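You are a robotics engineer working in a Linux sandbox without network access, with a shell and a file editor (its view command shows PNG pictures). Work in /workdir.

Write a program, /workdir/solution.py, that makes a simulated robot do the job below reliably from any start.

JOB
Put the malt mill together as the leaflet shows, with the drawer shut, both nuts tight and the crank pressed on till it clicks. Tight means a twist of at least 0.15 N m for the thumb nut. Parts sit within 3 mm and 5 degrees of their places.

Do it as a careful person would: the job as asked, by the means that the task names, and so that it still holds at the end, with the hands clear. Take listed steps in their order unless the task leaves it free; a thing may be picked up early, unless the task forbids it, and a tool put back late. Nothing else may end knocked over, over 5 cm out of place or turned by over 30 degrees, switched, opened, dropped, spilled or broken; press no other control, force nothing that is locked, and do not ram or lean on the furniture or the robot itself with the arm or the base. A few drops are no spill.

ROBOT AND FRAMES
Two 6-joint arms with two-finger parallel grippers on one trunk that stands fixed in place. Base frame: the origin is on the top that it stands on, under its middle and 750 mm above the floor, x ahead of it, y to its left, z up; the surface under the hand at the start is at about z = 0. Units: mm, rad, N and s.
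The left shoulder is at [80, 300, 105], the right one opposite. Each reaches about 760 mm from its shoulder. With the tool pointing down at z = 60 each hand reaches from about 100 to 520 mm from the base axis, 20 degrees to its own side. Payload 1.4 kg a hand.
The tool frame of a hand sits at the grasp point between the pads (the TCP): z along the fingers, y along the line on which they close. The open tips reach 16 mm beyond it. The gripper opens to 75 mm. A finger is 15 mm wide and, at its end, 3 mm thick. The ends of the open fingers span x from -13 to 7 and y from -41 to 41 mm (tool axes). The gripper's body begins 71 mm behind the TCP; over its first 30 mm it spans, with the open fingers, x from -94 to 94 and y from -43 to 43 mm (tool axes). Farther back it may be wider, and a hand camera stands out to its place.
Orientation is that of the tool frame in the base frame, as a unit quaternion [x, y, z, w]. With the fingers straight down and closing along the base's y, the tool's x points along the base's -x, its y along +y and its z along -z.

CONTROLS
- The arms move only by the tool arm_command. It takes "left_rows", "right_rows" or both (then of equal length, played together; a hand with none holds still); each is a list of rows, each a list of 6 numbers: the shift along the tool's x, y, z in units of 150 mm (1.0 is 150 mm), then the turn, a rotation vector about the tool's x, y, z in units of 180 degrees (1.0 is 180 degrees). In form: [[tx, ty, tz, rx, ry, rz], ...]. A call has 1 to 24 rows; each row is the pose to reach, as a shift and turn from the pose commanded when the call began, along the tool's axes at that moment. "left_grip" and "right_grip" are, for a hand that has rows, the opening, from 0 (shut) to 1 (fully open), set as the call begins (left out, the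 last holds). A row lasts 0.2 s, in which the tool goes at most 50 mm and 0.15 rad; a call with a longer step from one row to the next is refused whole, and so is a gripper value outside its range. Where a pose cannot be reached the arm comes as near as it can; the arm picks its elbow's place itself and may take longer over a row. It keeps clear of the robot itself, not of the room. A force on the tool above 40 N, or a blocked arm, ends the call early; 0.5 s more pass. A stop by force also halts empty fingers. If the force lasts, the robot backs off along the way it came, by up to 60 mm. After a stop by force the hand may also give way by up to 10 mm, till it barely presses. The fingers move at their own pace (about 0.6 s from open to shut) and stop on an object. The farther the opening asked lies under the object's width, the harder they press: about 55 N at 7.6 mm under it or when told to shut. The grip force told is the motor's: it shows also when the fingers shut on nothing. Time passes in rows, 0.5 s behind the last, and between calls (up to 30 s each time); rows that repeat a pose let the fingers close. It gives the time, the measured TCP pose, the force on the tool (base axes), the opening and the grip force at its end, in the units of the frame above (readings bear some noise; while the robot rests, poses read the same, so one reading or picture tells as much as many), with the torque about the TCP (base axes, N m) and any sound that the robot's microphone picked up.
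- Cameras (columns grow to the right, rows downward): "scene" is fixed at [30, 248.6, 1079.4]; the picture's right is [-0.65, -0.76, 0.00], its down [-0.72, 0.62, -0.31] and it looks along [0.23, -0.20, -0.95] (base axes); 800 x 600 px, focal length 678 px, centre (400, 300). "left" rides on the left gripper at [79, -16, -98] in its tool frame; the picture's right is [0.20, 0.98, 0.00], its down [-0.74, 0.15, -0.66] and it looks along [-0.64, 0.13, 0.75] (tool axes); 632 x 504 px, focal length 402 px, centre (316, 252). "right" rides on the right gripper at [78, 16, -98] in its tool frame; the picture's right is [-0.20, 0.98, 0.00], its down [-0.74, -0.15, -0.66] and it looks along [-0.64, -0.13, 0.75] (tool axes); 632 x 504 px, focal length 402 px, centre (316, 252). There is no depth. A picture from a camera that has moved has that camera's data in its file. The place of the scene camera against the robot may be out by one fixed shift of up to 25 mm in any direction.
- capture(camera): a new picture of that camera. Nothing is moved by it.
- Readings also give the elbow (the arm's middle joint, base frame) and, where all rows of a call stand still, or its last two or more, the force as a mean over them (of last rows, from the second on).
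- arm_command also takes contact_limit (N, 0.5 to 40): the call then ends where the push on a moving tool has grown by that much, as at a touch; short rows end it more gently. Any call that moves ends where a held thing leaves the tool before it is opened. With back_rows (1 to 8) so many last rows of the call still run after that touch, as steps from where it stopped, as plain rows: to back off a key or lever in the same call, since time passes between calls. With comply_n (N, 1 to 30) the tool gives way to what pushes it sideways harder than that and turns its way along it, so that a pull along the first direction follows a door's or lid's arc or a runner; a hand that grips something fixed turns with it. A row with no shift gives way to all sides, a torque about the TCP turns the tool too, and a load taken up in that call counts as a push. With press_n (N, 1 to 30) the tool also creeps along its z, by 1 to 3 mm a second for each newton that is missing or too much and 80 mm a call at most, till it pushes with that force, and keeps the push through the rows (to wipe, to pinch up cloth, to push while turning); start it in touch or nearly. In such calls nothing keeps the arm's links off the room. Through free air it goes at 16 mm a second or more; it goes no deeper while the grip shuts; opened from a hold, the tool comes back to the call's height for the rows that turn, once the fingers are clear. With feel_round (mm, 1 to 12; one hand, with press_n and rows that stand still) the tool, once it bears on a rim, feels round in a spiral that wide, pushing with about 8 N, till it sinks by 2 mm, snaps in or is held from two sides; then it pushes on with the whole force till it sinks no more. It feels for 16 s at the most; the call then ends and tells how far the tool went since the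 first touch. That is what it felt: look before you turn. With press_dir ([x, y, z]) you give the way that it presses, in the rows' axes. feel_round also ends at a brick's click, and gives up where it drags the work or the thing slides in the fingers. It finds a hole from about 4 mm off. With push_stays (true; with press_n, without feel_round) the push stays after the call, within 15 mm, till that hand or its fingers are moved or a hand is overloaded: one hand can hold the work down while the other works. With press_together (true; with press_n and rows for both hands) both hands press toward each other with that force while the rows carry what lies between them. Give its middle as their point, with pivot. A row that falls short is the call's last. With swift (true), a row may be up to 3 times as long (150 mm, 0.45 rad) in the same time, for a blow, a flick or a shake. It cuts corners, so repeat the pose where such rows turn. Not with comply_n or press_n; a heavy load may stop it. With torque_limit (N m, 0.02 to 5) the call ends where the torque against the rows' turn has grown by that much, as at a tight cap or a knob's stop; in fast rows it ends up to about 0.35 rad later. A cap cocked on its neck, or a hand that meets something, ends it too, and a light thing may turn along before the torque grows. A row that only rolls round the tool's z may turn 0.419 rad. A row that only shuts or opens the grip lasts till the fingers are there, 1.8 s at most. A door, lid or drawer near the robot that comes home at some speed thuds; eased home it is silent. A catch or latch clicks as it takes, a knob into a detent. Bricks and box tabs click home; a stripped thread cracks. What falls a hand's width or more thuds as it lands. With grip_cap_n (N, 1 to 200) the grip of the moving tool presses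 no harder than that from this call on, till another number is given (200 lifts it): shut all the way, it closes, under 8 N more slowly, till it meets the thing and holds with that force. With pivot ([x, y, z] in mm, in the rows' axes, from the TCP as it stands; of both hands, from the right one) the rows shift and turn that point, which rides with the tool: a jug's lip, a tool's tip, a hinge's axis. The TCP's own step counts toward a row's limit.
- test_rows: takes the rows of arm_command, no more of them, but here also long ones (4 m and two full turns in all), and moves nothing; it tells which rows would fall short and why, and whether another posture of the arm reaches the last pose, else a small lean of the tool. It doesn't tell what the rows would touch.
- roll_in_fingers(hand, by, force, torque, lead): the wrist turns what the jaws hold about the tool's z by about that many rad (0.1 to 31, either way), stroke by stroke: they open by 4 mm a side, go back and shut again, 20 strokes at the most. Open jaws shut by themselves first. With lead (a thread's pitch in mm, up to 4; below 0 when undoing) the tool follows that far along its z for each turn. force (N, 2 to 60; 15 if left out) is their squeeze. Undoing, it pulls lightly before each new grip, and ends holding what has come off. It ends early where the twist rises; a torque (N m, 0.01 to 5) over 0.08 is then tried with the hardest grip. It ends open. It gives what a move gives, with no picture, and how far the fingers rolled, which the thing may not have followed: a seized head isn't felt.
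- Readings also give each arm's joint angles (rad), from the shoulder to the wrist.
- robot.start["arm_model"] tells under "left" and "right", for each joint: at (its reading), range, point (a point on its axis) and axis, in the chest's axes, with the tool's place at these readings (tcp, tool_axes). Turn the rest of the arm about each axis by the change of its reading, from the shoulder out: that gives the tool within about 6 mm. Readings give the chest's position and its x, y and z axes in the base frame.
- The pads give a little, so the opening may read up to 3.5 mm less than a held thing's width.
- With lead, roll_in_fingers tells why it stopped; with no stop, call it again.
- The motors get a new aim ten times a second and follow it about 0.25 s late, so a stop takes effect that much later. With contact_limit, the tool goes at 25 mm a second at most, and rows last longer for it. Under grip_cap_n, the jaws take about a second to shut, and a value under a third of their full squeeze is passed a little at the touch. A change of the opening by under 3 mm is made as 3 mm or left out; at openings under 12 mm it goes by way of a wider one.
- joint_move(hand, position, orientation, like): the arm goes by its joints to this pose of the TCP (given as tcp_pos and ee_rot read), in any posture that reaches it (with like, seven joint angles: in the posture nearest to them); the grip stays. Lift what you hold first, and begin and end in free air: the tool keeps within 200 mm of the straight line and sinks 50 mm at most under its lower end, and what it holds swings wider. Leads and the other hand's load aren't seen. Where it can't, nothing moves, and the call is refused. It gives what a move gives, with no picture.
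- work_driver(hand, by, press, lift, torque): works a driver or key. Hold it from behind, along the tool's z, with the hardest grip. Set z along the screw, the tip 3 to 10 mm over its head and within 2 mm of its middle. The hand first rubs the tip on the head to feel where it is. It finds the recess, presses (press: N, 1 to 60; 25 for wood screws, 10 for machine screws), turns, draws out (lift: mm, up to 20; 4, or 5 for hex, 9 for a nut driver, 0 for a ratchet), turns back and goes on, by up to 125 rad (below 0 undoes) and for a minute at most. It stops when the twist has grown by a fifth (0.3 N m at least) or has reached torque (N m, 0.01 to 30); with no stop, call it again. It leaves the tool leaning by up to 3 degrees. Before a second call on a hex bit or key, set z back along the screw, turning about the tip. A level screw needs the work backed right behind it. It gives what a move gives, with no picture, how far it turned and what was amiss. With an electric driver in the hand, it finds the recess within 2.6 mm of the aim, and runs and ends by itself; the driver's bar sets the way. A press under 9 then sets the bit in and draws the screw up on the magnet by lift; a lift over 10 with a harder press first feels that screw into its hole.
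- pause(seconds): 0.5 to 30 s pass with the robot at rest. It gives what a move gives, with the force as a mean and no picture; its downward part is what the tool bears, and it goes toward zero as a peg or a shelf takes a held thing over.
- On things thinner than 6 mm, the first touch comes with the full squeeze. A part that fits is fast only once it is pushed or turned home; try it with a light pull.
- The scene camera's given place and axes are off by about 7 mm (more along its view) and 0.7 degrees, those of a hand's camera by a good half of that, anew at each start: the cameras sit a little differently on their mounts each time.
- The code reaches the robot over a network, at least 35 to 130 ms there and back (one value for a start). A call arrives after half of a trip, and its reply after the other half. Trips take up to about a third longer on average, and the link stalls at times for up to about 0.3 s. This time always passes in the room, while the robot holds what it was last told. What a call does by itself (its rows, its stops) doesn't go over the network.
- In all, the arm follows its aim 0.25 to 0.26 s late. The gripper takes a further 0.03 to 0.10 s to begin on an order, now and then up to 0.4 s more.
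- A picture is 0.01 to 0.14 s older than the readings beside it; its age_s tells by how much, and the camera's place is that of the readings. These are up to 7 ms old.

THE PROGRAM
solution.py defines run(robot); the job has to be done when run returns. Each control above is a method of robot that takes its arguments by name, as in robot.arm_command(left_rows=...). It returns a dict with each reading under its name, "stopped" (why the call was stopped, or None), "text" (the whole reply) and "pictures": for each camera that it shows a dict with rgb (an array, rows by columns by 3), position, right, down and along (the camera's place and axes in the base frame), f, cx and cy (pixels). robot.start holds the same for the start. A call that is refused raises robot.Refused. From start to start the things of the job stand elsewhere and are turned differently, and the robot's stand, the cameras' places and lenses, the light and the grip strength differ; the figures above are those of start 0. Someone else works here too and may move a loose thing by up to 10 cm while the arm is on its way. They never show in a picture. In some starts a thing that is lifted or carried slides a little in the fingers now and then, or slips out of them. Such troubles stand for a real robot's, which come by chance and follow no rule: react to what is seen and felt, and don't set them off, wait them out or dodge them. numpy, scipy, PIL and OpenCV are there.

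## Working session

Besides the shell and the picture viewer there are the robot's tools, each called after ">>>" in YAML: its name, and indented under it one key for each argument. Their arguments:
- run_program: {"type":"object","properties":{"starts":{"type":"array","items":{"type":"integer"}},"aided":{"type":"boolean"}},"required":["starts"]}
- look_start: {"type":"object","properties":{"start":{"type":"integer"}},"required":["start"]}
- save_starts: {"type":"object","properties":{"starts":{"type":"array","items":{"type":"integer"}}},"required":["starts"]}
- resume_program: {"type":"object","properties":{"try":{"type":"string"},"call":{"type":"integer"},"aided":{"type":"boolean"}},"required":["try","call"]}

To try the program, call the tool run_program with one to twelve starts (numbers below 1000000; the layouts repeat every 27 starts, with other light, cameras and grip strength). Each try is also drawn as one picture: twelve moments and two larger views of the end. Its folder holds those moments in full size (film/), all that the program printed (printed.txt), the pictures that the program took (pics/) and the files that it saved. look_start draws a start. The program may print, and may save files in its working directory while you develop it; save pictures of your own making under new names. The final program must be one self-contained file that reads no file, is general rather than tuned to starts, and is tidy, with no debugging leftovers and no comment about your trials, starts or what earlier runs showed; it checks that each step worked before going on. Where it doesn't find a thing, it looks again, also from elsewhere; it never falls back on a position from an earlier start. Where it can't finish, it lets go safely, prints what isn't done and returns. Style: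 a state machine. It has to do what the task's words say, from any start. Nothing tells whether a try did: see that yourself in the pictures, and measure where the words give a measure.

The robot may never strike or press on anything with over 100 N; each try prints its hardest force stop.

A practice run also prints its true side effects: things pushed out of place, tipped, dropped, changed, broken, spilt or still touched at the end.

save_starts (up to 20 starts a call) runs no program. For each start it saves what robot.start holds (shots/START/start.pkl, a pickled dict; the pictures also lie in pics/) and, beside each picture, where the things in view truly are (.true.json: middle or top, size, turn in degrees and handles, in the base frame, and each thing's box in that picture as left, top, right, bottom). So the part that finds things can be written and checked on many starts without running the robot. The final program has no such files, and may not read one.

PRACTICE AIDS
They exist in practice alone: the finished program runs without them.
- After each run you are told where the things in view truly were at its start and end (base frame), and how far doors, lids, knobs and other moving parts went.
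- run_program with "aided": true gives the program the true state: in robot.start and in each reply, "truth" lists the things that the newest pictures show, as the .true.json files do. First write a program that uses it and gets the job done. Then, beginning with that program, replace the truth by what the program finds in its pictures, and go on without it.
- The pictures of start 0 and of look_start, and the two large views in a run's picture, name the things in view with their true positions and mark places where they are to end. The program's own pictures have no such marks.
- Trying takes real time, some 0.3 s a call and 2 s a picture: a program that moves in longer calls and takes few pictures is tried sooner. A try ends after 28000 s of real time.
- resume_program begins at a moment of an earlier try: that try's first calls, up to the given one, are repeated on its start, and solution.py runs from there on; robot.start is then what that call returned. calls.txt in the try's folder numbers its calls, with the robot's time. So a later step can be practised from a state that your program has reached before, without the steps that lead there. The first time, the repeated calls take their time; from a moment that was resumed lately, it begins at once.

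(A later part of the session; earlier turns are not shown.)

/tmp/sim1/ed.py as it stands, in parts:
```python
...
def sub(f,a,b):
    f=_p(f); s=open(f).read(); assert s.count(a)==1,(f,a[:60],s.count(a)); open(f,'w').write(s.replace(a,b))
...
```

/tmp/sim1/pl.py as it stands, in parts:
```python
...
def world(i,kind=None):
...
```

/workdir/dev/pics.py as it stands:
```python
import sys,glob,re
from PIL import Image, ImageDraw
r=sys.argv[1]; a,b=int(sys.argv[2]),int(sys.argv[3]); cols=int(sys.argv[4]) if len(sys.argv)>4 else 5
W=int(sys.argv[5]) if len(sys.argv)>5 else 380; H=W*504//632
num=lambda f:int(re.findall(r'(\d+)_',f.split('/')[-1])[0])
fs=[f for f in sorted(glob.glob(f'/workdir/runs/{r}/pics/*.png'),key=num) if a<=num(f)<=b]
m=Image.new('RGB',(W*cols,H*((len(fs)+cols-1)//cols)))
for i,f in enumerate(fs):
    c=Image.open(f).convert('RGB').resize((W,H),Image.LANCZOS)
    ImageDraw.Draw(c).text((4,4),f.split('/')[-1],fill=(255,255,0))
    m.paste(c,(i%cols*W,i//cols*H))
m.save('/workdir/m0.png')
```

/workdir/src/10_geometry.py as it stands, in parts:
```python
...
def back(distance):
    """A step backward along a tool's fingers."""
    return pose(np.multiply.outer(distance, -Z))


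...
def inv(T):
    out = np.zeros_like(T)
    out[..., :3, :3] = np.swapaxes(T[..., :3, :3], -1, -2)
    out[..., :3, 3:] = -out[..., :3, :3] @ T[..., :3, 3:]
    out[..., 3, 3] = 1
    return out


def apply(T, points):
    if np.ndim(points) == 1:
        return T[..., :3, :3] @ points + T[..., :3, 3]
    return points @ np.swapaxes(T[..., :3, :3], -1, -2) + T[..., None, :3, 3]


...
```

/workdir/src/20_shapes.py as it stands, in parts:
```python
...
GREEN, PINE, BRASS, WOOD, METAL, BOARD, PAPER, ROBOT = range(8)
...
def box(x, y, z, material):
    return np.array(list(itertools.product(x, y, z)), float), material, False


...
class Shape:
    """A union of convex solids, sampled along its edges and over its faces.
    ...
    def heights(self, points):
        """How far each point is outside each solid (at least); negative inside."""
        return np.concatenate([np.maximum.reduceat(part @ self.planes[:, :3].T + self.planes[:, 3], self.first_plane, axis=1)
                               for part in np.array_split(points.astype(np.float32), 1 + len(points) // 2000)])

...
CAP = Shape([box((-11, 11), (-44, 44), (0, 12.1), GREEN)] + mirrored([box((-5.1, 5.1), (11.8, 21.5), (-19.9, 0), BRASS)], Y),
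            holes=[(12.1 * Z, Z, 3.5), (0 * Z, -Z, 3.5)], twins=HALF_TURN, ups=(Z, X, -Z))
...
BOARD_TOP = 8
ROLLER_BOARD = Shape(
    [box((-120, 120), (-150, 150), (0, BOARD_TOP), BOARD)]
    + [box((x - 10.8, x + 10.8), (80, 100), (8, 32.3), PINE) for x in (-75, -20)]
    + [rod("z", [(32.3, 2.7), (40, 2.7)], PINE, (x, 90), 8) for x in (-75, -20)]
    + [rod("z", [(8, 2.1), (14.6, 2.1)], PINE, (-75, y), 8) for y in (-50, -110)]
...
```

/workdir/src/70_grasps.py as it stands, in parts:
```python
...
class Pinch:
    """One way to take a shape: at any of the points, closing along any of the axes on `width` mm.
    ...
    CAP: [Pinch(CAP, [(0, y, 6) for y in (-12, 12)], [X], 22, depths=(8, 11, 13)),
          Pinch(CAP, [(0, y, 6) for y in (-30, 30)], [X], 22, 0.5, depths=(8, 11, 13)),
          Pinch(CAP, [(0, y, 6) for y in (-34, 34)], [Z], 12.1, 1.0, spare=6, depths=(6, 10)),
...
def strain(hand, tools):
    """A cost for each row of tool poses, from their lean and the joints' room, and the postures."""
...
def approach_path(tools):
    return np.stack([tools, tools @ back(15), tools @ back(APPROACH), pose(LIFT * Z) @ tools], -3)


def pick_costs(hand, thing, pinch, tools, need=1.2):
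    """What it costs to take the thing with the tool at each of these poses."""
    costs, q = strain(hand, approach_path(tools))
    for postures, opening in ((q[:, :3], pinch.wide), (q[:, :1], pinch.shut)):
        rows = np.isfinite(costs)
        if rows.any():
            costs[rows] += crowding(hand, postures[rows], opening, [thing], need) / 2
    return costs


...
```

View /workdir/m0.png

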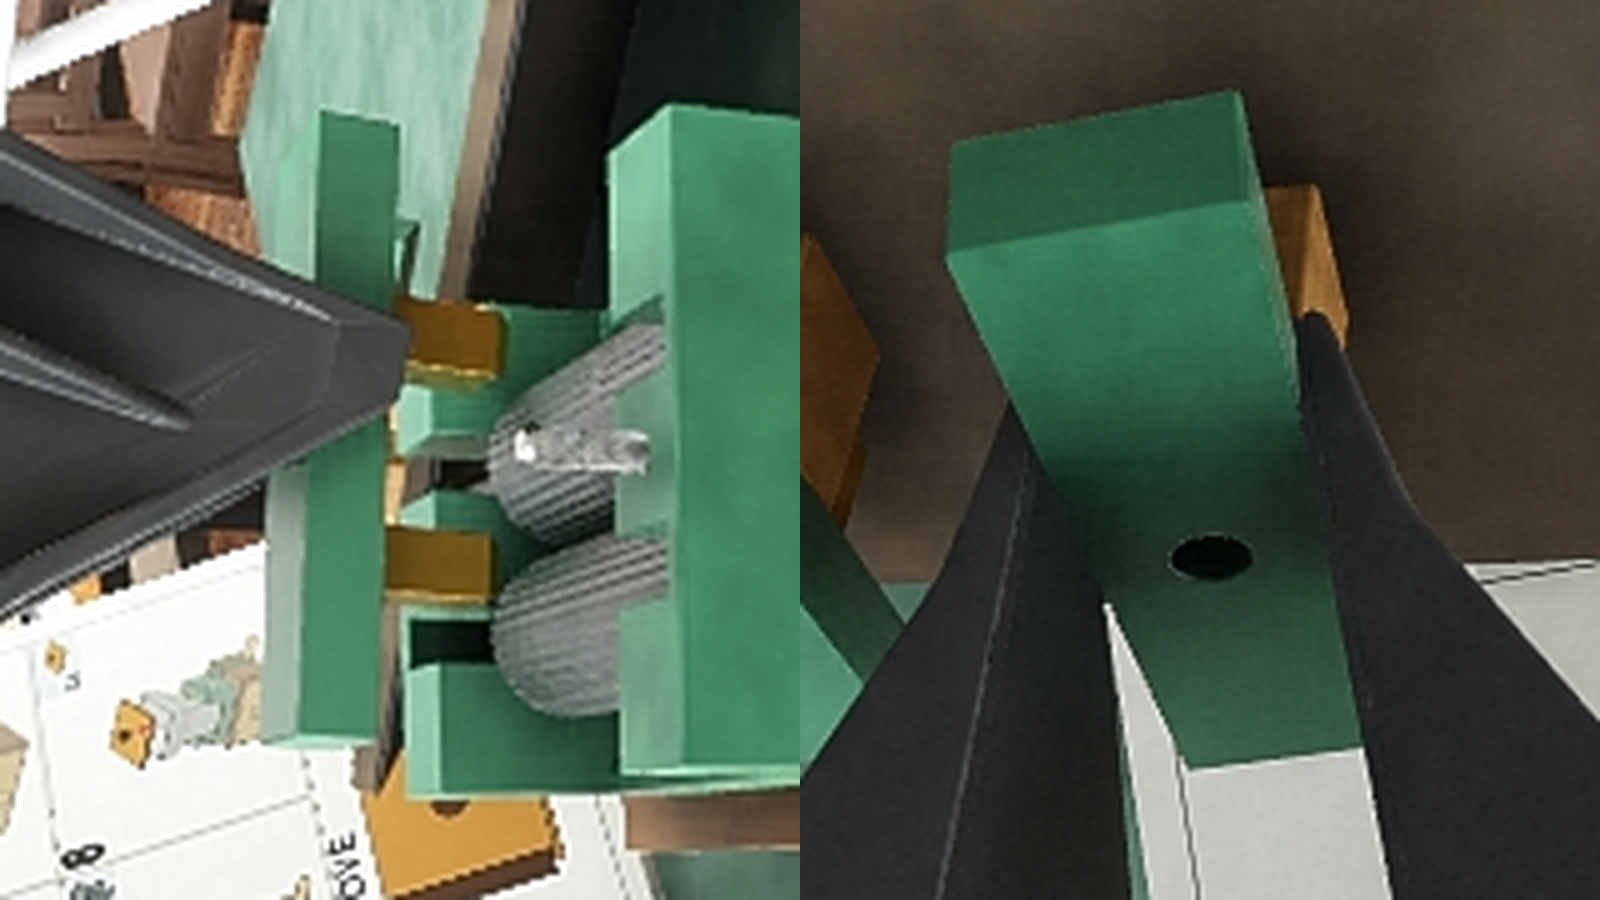

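```bash
cd /workdir; grep -h "fetch cap" runs/0[456]*/log.txt | sed 's/^ *//' | awk '{print}' | cut -c1-110 | sort | uniq -c | sort -rn | head -70; grep -n "def heights" -A14 src/20_shapes.py; grep -n "def ground" -A10 src/60_world.py; grep -n "def beyond_boards" -A6 src/60_world.py
```

```text
      3 fetch cap 1 1.6 right [ 0.  15.4 18.6] lean 15 3.0
      2 fetch cap 2 2.1 right [ 0.  33.4 18.6] lean 15 3.0
      2 fetch cap 2 2.0 right [ 0.  7. 18.] lean 22 3.0
      2 fetch cap 2 1.9 right [ 0.  15.4 18.6] lean 15 3.0
      2 fetch cap 2 1.7 right [ 0. 17. 18.] lean 23 0.0
      2 fetch cap 1 1.7 right [ 0.  15.4 18.6] lean 15 3.0
      2 fetch cap 1 1.6 right [ 0.  15.4 18.6] lean 22 3.0
      1 fetch cap 2 9.5 left [  0.  -18.5  -5.3] lean 38 stopover
      1 fetch cap 2 8.5 right [ 9.7 31.4  6. ] lean 15 stopover
      1 fetch cap 2 8.0 right [ 0. 30. -7.] lean 8 stopover
      1 fetch cap 2 7.9 right [  9.9 -35.3   6. ] lean 15 stopover
      1 fetch cap 2 7.3 right [ 9.9 32.7  6. ] lean 8 stopover
      1 fetch cap 2 7.2 right [10. 34.  6.] lean 0 stopover
      1 fetch cap 2 6.9 right [ 0. 30. -7.] lean 1 stopover
      1 fetch cap 2 54.9 right [  0. -12.  -7.] lean 2 stopover
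      1 fetch cap 2 5.7 right [  0.  -11.   13.9] lean 7 0.0
      1 fetch cap 2 5.6 right [  0. -12.  14.] lean 6 0.0
      1 fetch cap 2 2.6 right [  0.  -26.6  18.6] lean 15 3.0
      1 fetch cap 2 2.5 left [ 0.  7. 18.] lean 22 3.0
      1 fetch cap 2 2.4 right [ 0.  19.9 16.3] lean 23 0.0
      1 fetch cap 2 2.3 right [  0.  -15.4  18.6] lean 20 0.0
      1 fetch cap 2 2.2 right [ 0. 17. 18.] lean 23 3.0
      1 fetch cap 2 2.1 right [ 0.  15.4 18.6] lean 16 0.0
      1 fetch cap 2 2.1 right [  0. -17.  18.] lean 23 3.0
      1 fetch cap 2 2.0 right [ 0. 17. 18.] lean 23 3.0
      1 fetch cap 2 2.0 right [ 0. 17. 18.] lean 22 3.0
      1 fetch cap 2 2.0 right [ 0. -7. 18.] lean 22 3.0
      1 fetch cap 2 2.0 right [ 0.  18.5 17.3] lean 16 0.0
      1 fetch cap 2 2.0 right [  0. -17.  18.] lean 23 0.0
      1 fetch cap 2 2.0 right [  0.  -18.5  17.3] lean 16 0.0
      1 fetch cap 2 2.0 right [  0.  -15.4  18.6] lean 15 3.0
      1 fetch cap 2 10.5 right [  0. -30.  -7.] lean 1 stopover
      1 fetch cap 2 1.9 right [ 0. -7. 18.] lean 24 3.0
      1 fetch cap 2 1.9 right [ 0. -7. 18.] lean 21 3.0
      1 fetch cap 2 1.9 right [ 0.  7. 18.] lean 22 3.0
      1 fetch cap 2 1.9 right [ 0.  15.4 18.6] lean 15 0.0
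      1 fetch cap 2 1.9 right [ 0.  -8.6 18.6] lean 15 3.0
      1 fetch cap 2 1.9 right [  0.  -15.4  18.6] lean 15 0.0
      1 fetch cap 2 1.8 right [ 0. 17. 18.] lean 9 3.0
      1 fetch cap 2 1.8 right [ 0. 17. 18.] lean 23 0.0
      1 fetch cap 2 1.8 right [ 0.  15.4 18.6] lean 15 0.0
      1 fetch cap 2 1.8 right [ 0.  -8.6 18.6] lean 17 3.0
      1 fetch cap 2 1.8 right [ 0.  -8.6 18.6] lean 15 3.0
      1 fetch cap 2 1.8 right [  0. -17.  18.] lean 23 3.0
      1 fetch cap 2 1.8 right [  0. -17.  18.] lean 22 3.0
      1 fetch cap 2 1.8 left [ 0. -7. 18.] lean 22 3.0
      1 fetch cap 2 1.7 right [ 0.  -8.6 18.6] lean 13 3.0
      1 fetch cap 2 1.7 right [ 0.   8.6 18.6] lean 2 3.0
      1 fetch cap 2 1.7 right [ 0.   8.6 18.6] lean 13 3.0
      1 fetch cap 2 1.7 right [  0.  -15.4  18.6] lean 15 3.0
      1 fetch cap 2 1.6 right [  0.  -15.4  18.6] lean 15 0.0
      1 fetch cap 2 1.5 right [ 0. 17. 18.] lean 23 0.0
      1 fetch cap 1 7.6 left [  9.9 -32.7   6. ] lean 8 stopover
      1 fetch cap 1 7.4 right [ 9.9 32.7  6. ] lean 8 stopover
      1 fetch cap 1 6.9 right [ 0. 30. -7.] lean 2 stopover
      1 fetch cap 1 6.3 right [ 0. 12. 19.] lean 1 stopover
      1 fetch cap 1 6.1 right [  0. -12.  19.] lean 2 stopover
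      1 fetch cap 1 5.6 right [ 0. 12. 14.] lean 4 0.0
      1 fetch cap 1 3.4 right [ 0.  -5.5 17.3] lean 34 3.0
      1 fetch cap 1 2.9 right [ 0. 24. 11.] lean 17 6.0
      1 fetch cap 1 2.9 right [ 0.  13.7 18.9] lean 7 0.0
      1 fetch cap 1 2.7 right [  0.  -15.4  18.6] lean 19 0.0
      1 fetch cap 1 2.6 right [  0. -25.  18.] lean 23 3.0
      1 fetch cap 1 2.6 right [  0.  -26.6  18.6] lean 15 3.0
      1 fetch cap 1 2.5 right [ 0.  15.4 18.6] lean 20 0.0
      1 fetch cap 1 2.5 right [  0.  -26.6  18.6] lean 16 3.0
      1 fetch cap 1 2.4 right [  0.  -26.6  18.6] lean 15 3.0
      1 fetch cap 1 2.3 right [ 0.  33.4 18.6] lean 16 3.0
      1 fetch cap 1 2.3 right [ 0.  22.3 13.9] lean 8 0.0
      1 fetch cap 1 2.3 right [ 0.  13.7 18.9] lean 8 0.0
103:    def heights(self, points):
104-        """How far each point is outside each solid (at least); negative inside."""
105-        return np.concatenate([np.maximum.reduceat(part @ self.planes[:, :3].T + self.planes[:, 3], self.first_plane, axis=1)
106-                               for part in np.array_split(points.astype(np.float32), 1 + len(points) // 2000)])
107-
108-    def hides(self, eye, points, grow=-0.12):
109-        """Whether the shape, grown by `grow`, stands between the eye and each point."""
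110-        over = (self.planes[:, :3] @ eye + self.planes[:, 3] - grow).astype(np.float32)
111-        slope = (points - eye).astype(np.float32) @ self.planes[:, :3].T
112-        with np.errstate(divide="ignore", invalid="ignore"):
113-            cut = -over / slope
114-        enter = np.maximum.reduceat(np.where(slope < 0, cut, 0), self.first_plane, axis=1)
115-        leave = np.minimum.reduceat(np.where(slope >= 0, cut, np.inf), self.first_plane, axis=1)
116-        return (enter < np.minimum(leave, 1)).any(1)
117-
207:    def ground(self, points):
208-        return BOARD_TOP * (self.beyond_boards(points) < 0)
209-
210-    def miss(self, thing, trouble="is not where it was"):
211-        """The thing may not be where it is believed to be; unless a look from afar shows it there, it is lost."""
212-        thing.confirmed = not thing.confirmed and self.confirm(thing)
213-        if not thing.confirmed:
214-            self.mirages.append((thing.shape, thing.pose))
215-            thing.lose()
216-        raise Setback(f"the {thing.name} {trouble}")
217-
202:    def beyond_boards(self, points):
203-        """How far each point is outside the nearest board's edge."""
204-        beyond = [(np.abs(apply(inv(board.pose), points))[:, :2] - board.shape.high[:2]).max(1) for board in self.boards if board.known]
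205-        return np.min([*beyond, np.full(len(points), np.inf)], 0)
206-
207-    def ground(self, points):
208-        return BOARD_TOP * (self.beyond_boards(points) < 0)
```

```bash
cd /workdir; sed -n 1,60p dev/sim.py | cut -c1-160; cat dev/ed.py; cat build.sh
```

```text
from pl import *
import solution as S, traceback
S.TRACE=None if '-q' in sys.argv else (lambda *a:0); S.VERBOSE=False; S.dev_state=lambda w:None
class Sim(Job):
    def survey(s): pass
    def relocate(s,t):
        if not t.known: t.put(pose((300,-200,8+7.5)),spread(.3,.003))
    def look(s,hand,*things,afar=False):
        for t in things: s.belief.P[t.at]=0; s.belief.P[:,t.at]=0
        s.belief.P*=0; return list(things)
    def twist(s,h,ax,a,p=1.3): Job.twist(s,h,ax,a,p); s.nut=1; return h.load is None
    def screw(s,n,h): s.want=None; m,_=s.best_stroke(n,s.frame.pose@h); s.want=(m.hand,21); Job.screw(s,n,h); n.local=h; s.want=None
    def insert(s,*a):
        if s.task.part is s.crank: print('   crank roll %.1f'%np.degrees(log(a[0].home)[3]))
        Job.insert(s,*a); s.sounds="snap"
    def hear(s,r):
        for h in s.hands:
            for want in (getattr(s,"want",None),getattr(s,"held",None) if h.load else None):
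                if r[h.name+"_gripper_width"]==0 and want and want[0] is h: h.opening=want[1]
        return Job.hear(s,r)
    def pick(s,move,thing):
        s.held=s.__dict__.get("want") if move.hand.other.load else None; s.want=None; move.hand.grip(move.pinch.wide); s.want=(move.hand,move.pinch.width); Job.
    def start_nut(s,m,seat): s.guide(m.hand,seat.along(m.home,m.short)@inv(m.hand.load.local),-Z); Job.twist(s,m.hand,s.frame.pose@m.home,SWEEP,.8)
    def shut_drawer(s,*a): s.want=None; return Job.shut_drawer(s,*a)
    def guide(s,hand,goal,way,*a,**k):
        hand.line(goal if k.get('give')!=2.5 and 'most' not in k else pose(-4*way)@goal); return 0
    
_route=Hand.route; _any=Hand.any_way
def route(h,goal):
    t0=time.time(); way=_route(h,goal)
    if h.load:
        q=np.vstack([np.linspace(a,b,12) for a,b in itertools.pairwise([h.q,*way])]); T=h.model.tool(q)@h.load.local; z=apply(T,h.load.shape.corners)[...,2].min
        print('    carry',h.load.name,len(way),'z %.0f %.0f %.0f'%(z[0],z.max(),z[-1]),'len %.0f/%.0f'%(norm(np.diff(T[:,:3,3],axis=0)).sum(),norm((T[0]-T[-1])[
    return way
def anyw(h,*a): print('    RRT',h.load and h.load.name); return _any(h,*a)
Hand.route=route; Hand.any_way=anyw
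if __name__=='__main__':
  S.FRAME_FRICTION=0
  for i in eval(sys.argv[1]):
    print('== layout',i); w=world(i,Sim); t0=time.time()
    for h in w.hands: w.robot.T[h.name]=links(h.side,PARKED)[-1]; w.robot.r[h.name+'_joint angles']=np.insert(PARKED,2,0); w.robot.r[h.name+'_tcp_pos']=w.robot.
    for h in w.hands: h.take_readings(w.robot.r); h.aim=h.q
    try: w.run()
    except Exception: print(traceback.format_exc()[-900:])
    print('   %.0f s'%(time.time()-t0),flush=True)
import os
def _p(f): return '/workdir/src/'+os.path.basename(f)
def sub(f,a,b):
    f=_p(f); s=open(f).read(); assert s.count(a)==1,(f,a[:60],s.count(a)); open(f,'w').write(s.replace(a,b))
def cut(f,a,b,new):
    f=_p(f); s=open(f).read(); assert s.count(a)==1,(f,a[:60],s.count(a)); i=s.index(a); j=len(s) if b is None else s.index(b,i+1); open(f,'w').write(s[:i]+new+s[j:])
def add(f,new):
    open(_p(f),'a').write(new)
M='50_motion.py'; W='60_world.py'; G='70_grasps.py'; K='80_skills.py'; J='90_job.py'; V='40_vision.py'; B='30_belief.py'; S='20_shapes.py'; H='dev_hooks.py'
#!/bin/bash
# build.sh [dev files..]: joins src/NN_*.py (+ dev files) into solution.py; without arguments the tracing is left out
cd /workdir
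if [ $# -gt 0 ]; then cat src/[0-9]*.py src/dev_hooks.py > solution.py; for f in "$@"; do cat src/dev_$f.py >> solution.py; done
else cat src/[0-9]*.py | grep -v -E '^\s*if TRACE|^TRACE = None|^\s*fit.slack, fit.off = ' > solution.py; fi
python3 -m py_compile solution.py
```

```bash
cd /workdir; awk '$2>=540 && $2<=545 || $2>=760 && $2<=765' runs/068_start181/calls.txt | head; python3 dev/pics.py 068_start181 375 500 7 280
```

```text
322 544.0 s arm_command
323 544.1 s capture
446 760.6 s arm_command
447 760.6 s capture
448 762.2 s arm_command
449 762.3 s capture
450 763.5 s arm_command
451 764.5 s arm_command
```

View /workdir/m0.png

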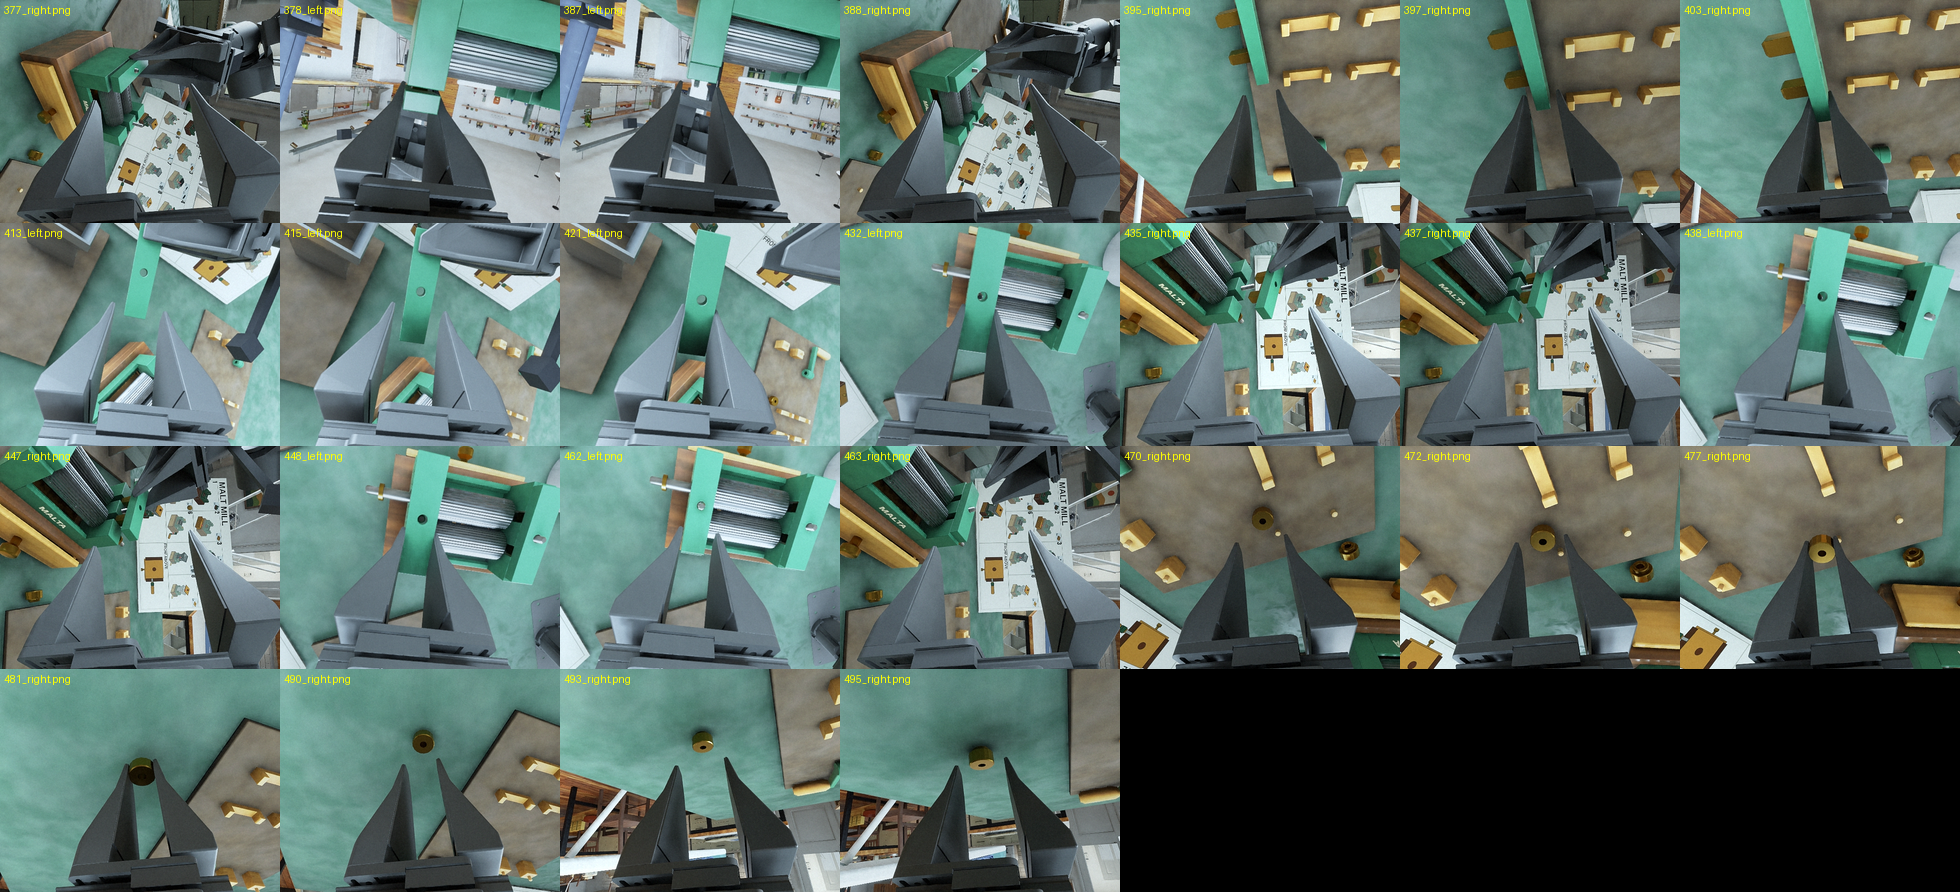

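```bash
cd /workdir; python3 dev/pics.py 068_start181 285 374 7 280; cp m0.png m1.png; python3 dev/pics.py 068_start196 400 520 7 280; python3 -c "
from PIL import Image
a=Image.open('/workdir/m1.png');b=Image.open('/workdir/m0.png')
m=Image.new('RGB',(a.width,a.height+b.height));m.paste(a,(0,0));m.paste(b,(0,a.height));m.save('/workdir/m0.png');print(m.size,a.size)"
```

```text
(1960, 1561) (1960, 669)
```

View /workdir/m0.png

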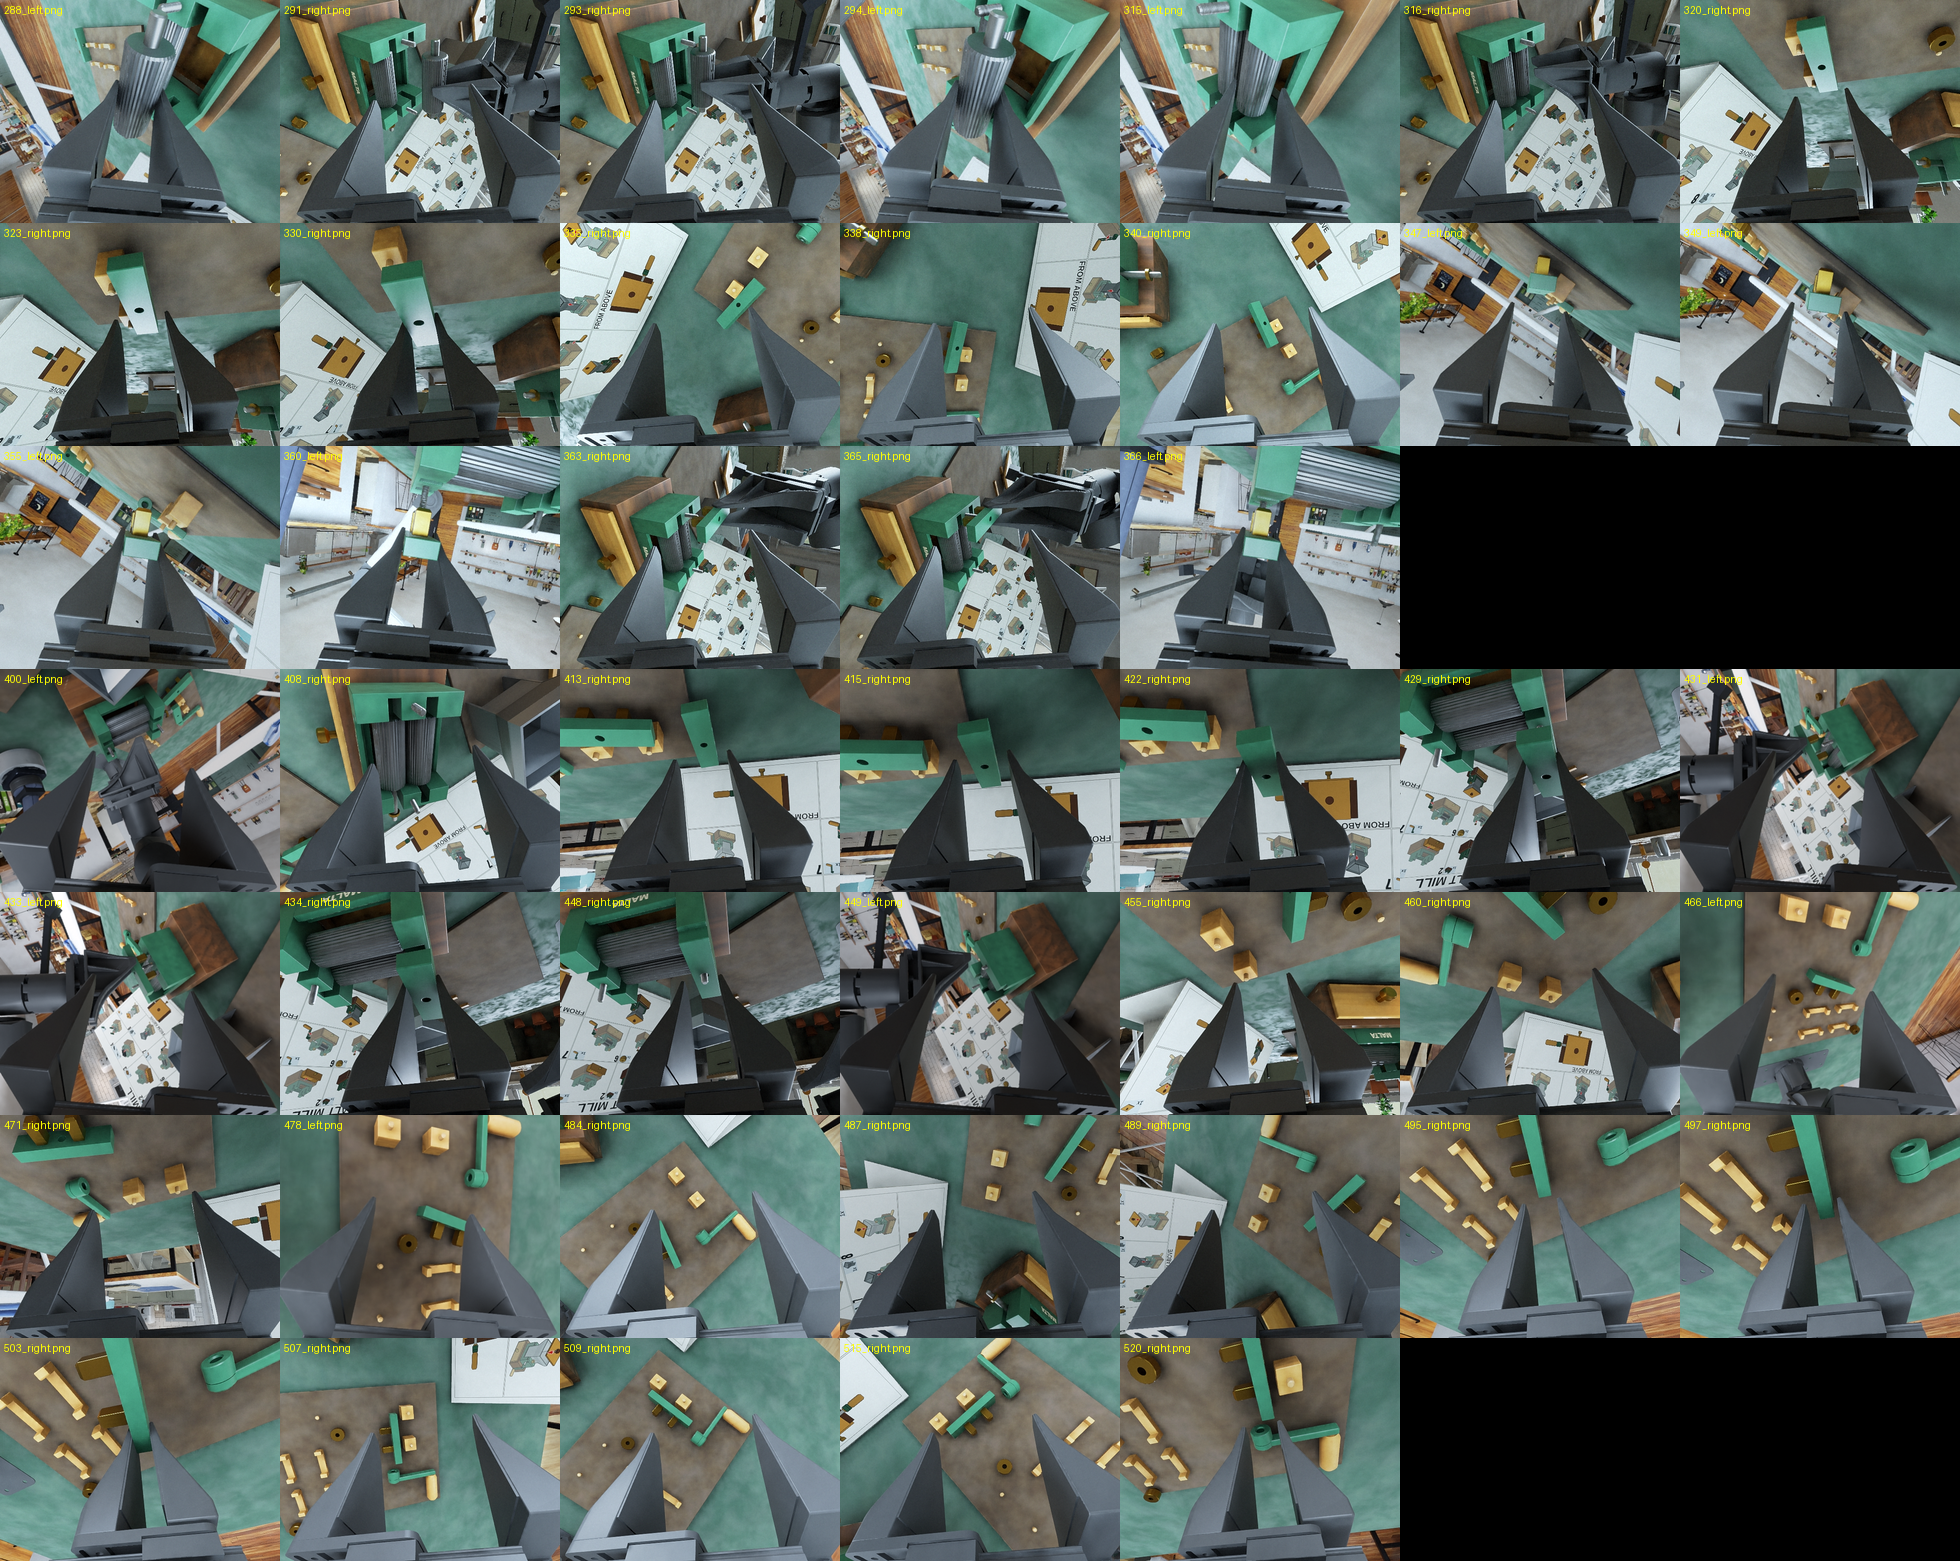

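```bash
cd /workdir/dev; cat > e130.py <<'E'
from ed import *
sub(S,'''ROLLER_BOARD = Shape(
    [box((-120, 120), (-150, 150), (0, BOARD_TOP), BOARD)]
    + [box((x - 10.8, x + 10.8), (80, 100), (8, 32.3), PINE) for x in (-75, -20)]
''','''STAND_BLOCKS = [box((x - 10.8, x + 10.8), (80, 100), (8, 32.3), PINE) for x in (-75, -20)]
CAP_STANDS = Shape(STAND_BLOCKS)
ROLLER_BOARD = Shape(
    [box((-120, 120), (-150, 150), (0, BOARD_TOP), BOARD)] + STAND_BLOCKS
''')
sub(G,'''          Pinch(CAP, [(0, y, 6) for y in (-30, 30)], [X], 22, 0.5''','''          Pinch(CAP, [(0, y, 6) for y in (-22, 22)], [X], 22, 0.3, depths=(8, 11, 13)),
          Pinch(CAP, [(0, y, 6) for y in (-30, 30)], [X], 22, 0.5''')
sub(G,'''    costs, q = strain(hand, approach_path(tools))
    for postures''','''    costs, q = strain(hand, approach_path(tools))
    costs[hand.world.off_stands((tools @ back(-16))[:, :3, 3]) < 6.5 + need] = np.inf      # a stand would be pinched along with its cap
    for postures''')
sub(W,'''    def ground(self, points):''','''    def off_stands(self, points):
        """How far each point is from the blocks that the roller board has for the caps."""
        board = self.boards[0]
        return CAP_STANDS.heights(apply(inv(board.pose), points)).min(1) if board.known else np.full(len(points), np.inf)

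    def ground(self, points):''')
E
python3 e130.py; cd ..; grep -n "self.boards" src/60_world.py | head -3; grep -n "^def back" -A4 src/*.py; grep -n "pick_costs(" src/[0-9]*.py | cut -c1-170; ./build.sh 0; cd dev; export OMP_NUM_THREADS=1 OPENBLAS_NUM_THREADS=1; (timeout 560 python3 sim.py "[0,2,10,21]" > s_a.txt 2>&1 &  timeout 560 python3 sim.py "[9,11,1,18]" > s_b.txt 2>&1; wait); grep -h -E "== layout|fetch cap|Traceback|Error|Not done|put together|: the |: no " s_a.txt s_b.txt | cut -c1-120
```

```text
31:        self.boards = [self.add("roller board", ROLLER_BOARD), self.add("hopper board", HOPPER_BOARD)]
36:        self.standing, self.scenery, self.fitted = [self.frame, *self.boards], [self.leaflet, *self.boards], []
170:        if shape.spin is X and self.boards[0].known:
src/10_geometry.py:54:def back(distance):
src/10_geometry.py-55-    """A step backward along a tool's fingers."""
src/10_geometry.py-56-    return pose(np.multiply.outer(distance, -Z))
src/10_geometry.py-57-
src/10_geometry.py-58-
src/70_grasps.py:146:def pick_costs(hand, thing, pinch, tools, need=1.2):
src/70_grasps.py:159:    return any(np.isfinite(pick_costs(hand, thing, pinch, T @ pinch.tools[::5])).any() for pinch in PINCHES[thing.shape] for hand in hands)
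src/70_grasps.py:200:        costs = pick_costs(hand, thing, pinch, thing.pose @ pinch.tools) + pinch.cost
src/70_grasps.py:293:                            for cost, grasp in zip(pick_costs(hand, thing, pinch, thing.pose @ pinch.tools), pinch.tools)], seat)
src/80_skills.py:78:            if np.isinf(pick_costs(hand, thing, pinch, tool[None], need=0)[0]):
src/80_skills.py:336:        costs = pick_costs(hand, self.frame, poke, self.frame.pose @ poke.tools) + poke.cost
src/80_skills.py:375:            costs = pick_costs(hand, self.frame, pinch, self.frame.pose @ pinch.tools, need=3) + pinch.cost
== layout 0
   fetch cap 2 2.0 right [  0.  -25.4  18.6] lean 15 3.0
   fetch cap 1 2.0 right [  0.  -25.4  18.6] lean 15 3.0
The mill is put together.
== layout 2
   fetch cap 2 2.0 right [  0.  -25.4  18.6] lean 15 3.0
   fetch cap 1 8.0 right [ 9.9 32.7  6. ] lean 8 stopover
The mill is put together.
== layout 10
the drawer: the right arm finds no free way
   fetch cap 2 1.9 right [ 0.  18.6 18.6] lean 15 3.0
   fetch cap 1 2.0 right [  0.  -25.4  18.6] lean 15 3.0
The mill is put together.
== layout 21
   fetch cap 2 2.0 right [  0.  -25.4  18.6] lean 15 3.0
   fetch cap 1 7.1 right [  0. -22.  -7.] lean 8 stopover
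The mill is put together.
== layout 9
the drawer: the right arm finds no free way
   fetch cap 1 1.7 right [ 0.  -8.6 18.6] lean 15 3.0
   fetch cap 2 2.1 right [ 0. -7. 18.] lean 23 3.0
The mill is put together.
== layout 11
   fetch cap 2 2.1 right [  0.  -25.4  18.6] lean 15 3.0
   fetch cap 1 2.1 right [ 0. 17. 18.] lean 23 0.0
The mill is put together.
== layout 1
   fetch cap 1 1.6 right [ 0.  15.4 18.6] lean 15 3.0
   fetch cap 2 2.0 right [  0.  -25.4  18.6] lean 15 3.0
The mill is put together.
== layout 18
   fetch cap 1 1.6 right [ 0.  15.4 18.6] lean 15 3.0
   fetch cap 2 2.0 right [  0.  -25.4  18.6] lean 15 3.0
The mill is put together.
```

```bash
cd /workdir; export OMP_NUM_THREADS=1 OPENBLAS_NUM_THREADS=1; ./build.sh; python3 dev/unused.py | tail -5; python3 -c "
import solution as S, numpy as np
print(S.CAP_STANDS.heights(np.zeros((0,3))).min(1).shape, S.CAP_STANDS.heights(np.array([[-75,112,35.3],[-20,102,35.3]])).min(1))"; diff keep/sol_final_9of10.py solution.py; awk 'length>140' solution.py | wc -l; md5sum solution.py
```

```text
2827 lines; longest 140 over 150: 0 over 140: 0
(0,) [12.  3.]
387a388,389
> STAND_BLOCKS = [box((x - 10.8, x + 10.8), (80, 100), (8, 32.3), PINE) for x in (-75, -20)]
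> CAP_STANDS = Shape(STAND_BLOCKS)
389,390c391
<     [box((-120, 120), (-150, 150), (0, BOARD_TOP), BOARD)]
<     + [box((x - 10.8, x + 10.8), (80, 100), (8, 32.3), PINE) for x in (-75, -20)]
---
>     [box((-120, 120), (-150, 150), (0, BOARD_TOP), BOARD)] + STAND_BLOCKS
1462a1464,1468
>     def off_stands(self, points):
>         """How far each point is from the blocks that the roller board has for the caps."""
>         board = self.boards[0]
>         return CAP_STANDS.heights(apply(inv(board.pose), points)).min(1) if board.known else np.full(len(points), np.inf)
> 
1754a1761
>           Pinch(CAP, [(0, y, 6) for y in (-22, 22)], [X], 22, 0.3, depths=(8, 11, 13)),
1832a1840
>     costs[hand.world.off_stands((tools @ back(-16))[:, :3, 3]) < 6.5 + need] = np.inf      # a stand would be pinched along with its cap
0
cbefc29bc5f319d4788827ae6f8ee6ae  solution.py
```

>>> run_program:
  starts: [253,244,254,261,249]

```text
start 253: the program ran to its end; ended at 1758 s after 1003 calls; force stops 0; side effects: none; picture: runs/070_start253/film.png
truly, at the start (base frame, mm): malt mill frame middle [335.0, -73.0, 77.0], turned 5.0 degrees; short roller middle [211.0, -315.0, 30.0], turned -91.0 degrees; drive roller middle [233.0, -381.0, 30.0], turned -91.0 degrees; bearing cap middle [388.0, -252.0, 28.0], turned -91.0 degrees; bearing cap middle [387.0, -307.0, 28.0], turned -91.0 degrees; mill hopper middle [391.0, 103.0, 78.0], turned -83.0 degrees; hopper lid middle [451.0, 383.0, 30.0], turned -162.0 degrees; grist drawer middle [205.0, 165.0, 36.0], turned -107.0 degrees; thumb nut middle [155.0, -221.0, 16.0], turned -91.0 degrees; thumb nut middle [272.0, -271.0, 16.0], turned -137.0 degrees; mill crank middle [386.0, -396.0, 19.0], turned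 -1.0 degrees; hopper board middle [299.0, 261.0, 9.0], turned -85.0 degrees; roller board middle [296.0, -325.0, 20.0], turned -91.0 degrees; malt mill leaflet middle [589.0, -82.0, 133.0], turned -86.0 degrees
truly, at the end (base frame, mm): malt mill frame middle [275.0, -58.0, 77.0], turned -32.0 degrees; bearing cap middle [230.0, -30.0, 130.0], turned -30.0 degrees; mill hopper middle [276.0, -59.0, 160.0], turned -32.0 degrees; hopper lid middle [275.0, -58.0, 243.0], turned 148.0 degrees; grist drawer middle [263.0, -78.0, 38.0], turned -32.0 degrees; thumb nut middle [230.0, -30.0, 154.0], turned 6.0 degrees; roller board middle [296.0, -325.0, 20.0], turned -91.0 degrees; hopper board middle [299.0, 261.0, 9.0], turned -85.0 degrees
a thumb nut: the nut 1 slipped out of the fingers
a thumb nut: the nut 1 cannot be taken where it lies
a thumb nut: the nut 2 has to be taken another way
the hopper: the hopper slipped out of the fingers
The mill is put together.

start 244: the program ran to its end; ended at 1381 s after 867 calls; force stops 0; side effects: none; picture: runs/070_start244/film.png
truly, at the start (base frame, mm): malt mill frame middle [297.0, 4.0, 77.0], turned 33.0 degrees; short roller middle [264.0, -264.0, 30.0], turned -88.0 degrees; drive roller middle [289.0, -328.0, 30.0], turned -88.0 degrees; bearing cap middle [417.0, -175.0, 27.0], turned 93.0 degrees; bearing cap middle [438.0, -246.0, 28.0], turned -88.0 degrees; mill hopper middle [436.0, 211.0, 80.0], turned -87.0 degrees; hopper lid middle [459.0, 430.0, 32.0], turned 64.0 degrees; grist drawer middle [257.0, 231.0, 36.0], turned 119.0 degrees; thumb nut middle [225.0, -391.0, 16.0], turned 46.0 degrees; thumb nut middle [267.0, -172.0, 16.0], turned -107.0 degrees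; mill crank middle [443.0, -335.0, 19.0], turned 2.0 degrees; hopper board middle [353.0, 283.0, 9.0], turned -87.0 degrees; roller board middle [349.0, -269.0, 20.0], turned -88.0 degrees; malt mill leaflet middle [631.0, -94.0, 133.0], turned -89.0 degrees
truly, at the end (base frame, mm): malt mill frame middle [229.0, -5.0, 77.0], turned -25.0 degrees; bearing cap middle [180.0, 17.0, 130.0], turned 155.0 degrees; mill hopper middle [229.0, -5.0, 160.0], turned 155.0 degrees; hopper lid middle [229.0, -6.0, 243.0], turned -25.0 degrees; grist drawer middle [218.0, -25.0, 38.0], turned -25.0 degrees; thumb nut middle [181.0, 18.0, 154.0], turned -121.0 degrees; mill crank middle [340.0, -75.0, 71.0], turned 66.0 degrees; roller board middle [349.0, -269.0, 20.0], turned -88.0 degrees; hopper board middle [353.0, 283.0, 9.0], turned -87.0 degrees
the drawer: the frame does not slide as it should
The mill is put together.

start 254: the program ran to its end; ended at 1448 s after 868 calls; force stops 0; side effects: none; picture: runs/070_start254/film.png
truly, at the start (base frame, mm): malt mill frame middle [377.0, 107.0, 77.0], turned -61.0 degrees; short roller middle [266.0, -169.0, 30.0], turned -95.0 degrees; drive roller middle [283.0, -236.0, 30.0], turned -95.0 degrees; bearing cap middle [492.0, -77.0, 20.0], turned 167.0 degrees; bearing cap middle [441.0, -172.0, 28.0], turned -95.0 degrees; mill hopper middle [423.0, 315.0, 80.0], turned -87.0 degrees; hopper lid middle [435.0, 493.0, 36.0], turned -96.0 degrees; grist drawer middle [251.0, 409.0, 36.0], turned 109.0 degrees; thumb nut middle [242.0, -82.0, 16.0], turned -105.0 degrees; thumb nut middle [354.0, -66.0, 16.0], turned 157.0 degrees; mill crank middle [435.0, -260.0, 19.0], turned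 -5.0 degrees; hopper board middle [340.0, 385.0, 9.0], turned -87.0 degrees; roller board middle [350.0, -184.0, 20.0], turned -95.0 degrees; malt mill leaflet middle [650.0, 156.0, 133.0], turned -92.0 degrees
truly, at the end (base frame, mm): malt mill frame middle [228.0, 59.0, 77.0], turned -16.0 degrees; bearing cap middle [278.0, 45.0, 130.0], turned 164.0 degrees; bearing cap middle [176.0, 74.0, 130.0], turned -16.0 degrees; mill hopper middle [227.0, 59.0, 160.0], turned 164.0 degrees; hopper lid middle [226.0, 58.0, 243.0], turned 164.0 degrees; grist drawer middle [220.0, 37.0, 38.0], turned -16.0 degrees; thumb nut middle [177.0, 74.0, 154.0], turned -147.0 degrees; mill crank middle [348.0, 7.0, 71.0], turned -108.0 degrees; hopper board middle [340.0, 385.0, 9.0], turned -87.0 degrees; roller board middle [350.0, -184.0, 20.0], turned -95.0 degrees
The mill is put together.

start 261: the program ran to its end; ended at 1466 s after 875 calls; force stops 0; side effects: none; picture: runs/070_start261/film.png
truly, at the start (base frame, mm): malt mill frame middle [327.0, 7.0, 77.0], turned 85.0 degrees; short roller middle [265.0, -267.0, 30.0], turned -90.0 degrees; drive roller middle [288.0, -332.0, 30.0], turned -90.0 degrees; bearing cap middle [381.0, -175.0, 24.0], turned 93.0 degrees; bearing cap middle [440.0, -255.0, 28.0], turned -90.0 degrees; mill hopper middle [429.0, 219.0, 80.0], turned -87.0 degrees; hopper lid middle [429.0, 404.0, 36.0], turned -151.0 degrees; grist drawer middle [253.0, 193.0, 36.0], turned -173.0 degrees; thumb nut middle [233.0, -145.0, 9.0], turned 26.0 degrees; thumb nut middle [287.0, -210.0, 16.0], turned 19.0 degrees; mill crank middle [442.0, -344.0, 19.0], turned 0.0 degrees; roller board middle [350.0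, -275.0, 20.0], turned -90.0 degrees; hopper board middle [346.0, 290.0, 9.0], turned -87.0 degrees; malt mill leaflet middle [646.0, -68.0, 133.0], turned -87.0 degrees
truly, at the end (base frame, mm): malt mill frame middle [221.0, 1.0, 77.0], turned -17.0 degrees; bearing cap middle [171.0, 17.0, 130.0], turned 163.0 degrees; hopper lid middle [220.0, 1.0, 243.0], turned 163.0 degrees; grist drawer middle [215.0, -21.0, 38.0], turned -17.0 degrees; thumb nut middle [170.0, 16.0, 154.0], turned 53.0 degrees; mill crank middle [341.0, -52.0, 71.0], turned -108.0 degrees; hopper board middle [346.0, 290.0, 9.0], turned -87.0 degrees; roller board middle [350.0, -275.0, 20.0], turned -90.0 degrees
The mill is put together.

start 249: the program ran to its end; ended at 1562 s after 921 calls; force stops 0; side effects: none; picture: runs/070_start249/film.png
truly, at the start (base frame, mm): malt mill frame middle [332.0, -59.0, 77.0], turned -13.0 degrees; short roller middle [215.0, -367.0, 30.0], turned -90.0 degrees; drive roller middle [238.0, -432.0, 30.0], turned -90.0 degrees; bearing cap middle [351.0, -251.0, 20.0], turned 134.0 degrees; bearing cap middle [390.0, -355.0, 28.0], turned -90.0 degrees; mill hopper middle [382.0, 111.0, 80.0], turned -90.0 degrees; hopper lid middle [458.0, 302.0, 30.0], turned -164.0 degrees; grist drawer middle [205.0, 154.0, 36.0], turned -156.0 degrees; thumb nut middle [310.0, -381.0, 16.0], turned 164.0 degrees; thumb nut middle [238.0, -264.0, 16.0], turned -148.0 degrees; mill crank middle [392.0, -444.0, 19.0], turned 0.0 degrees; roller board middle [300.0, -375.0, 20.0], turned -90.0 degrees; hopper board middle [301.0, 186.0, 9.0], turned -90.0 degrees; malt mill leaflet middle [596.0, -141.0, 133.0], turned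 -91.0 degrees
truly, at the end (base frame, mm): malt mill frame middle [314.0, -99.0, 77.0], turned -41.0 degrees; bearing cap middle [274.0, -65.0, 130.0], turned 138.0 degrees; mill hopper middle [314.0, -100.0, 160.0], turned -41.0 degrees; hopper lid middle [313.0, -100.0, 243.0], turned 138.0 degrees; grist drawer middle [299.0, -117.0, 38.0], turned -41.0 degrees; thumb nut middle [274.0, -64.0, 154.0], turned -80.0 degrees; roller board middle [300.0, -375.0, 20.0], turned -90.0 degrees; hopper board middle [301.0, 186.0, 9.0], turned -90.0 degrees
the drawer: the drawer does not go in
the drawer: the drawer does not go in
the lid: the lid slipped out of the fingers
the lid: the lid slipped out of the fingers
The mill is put together.
```

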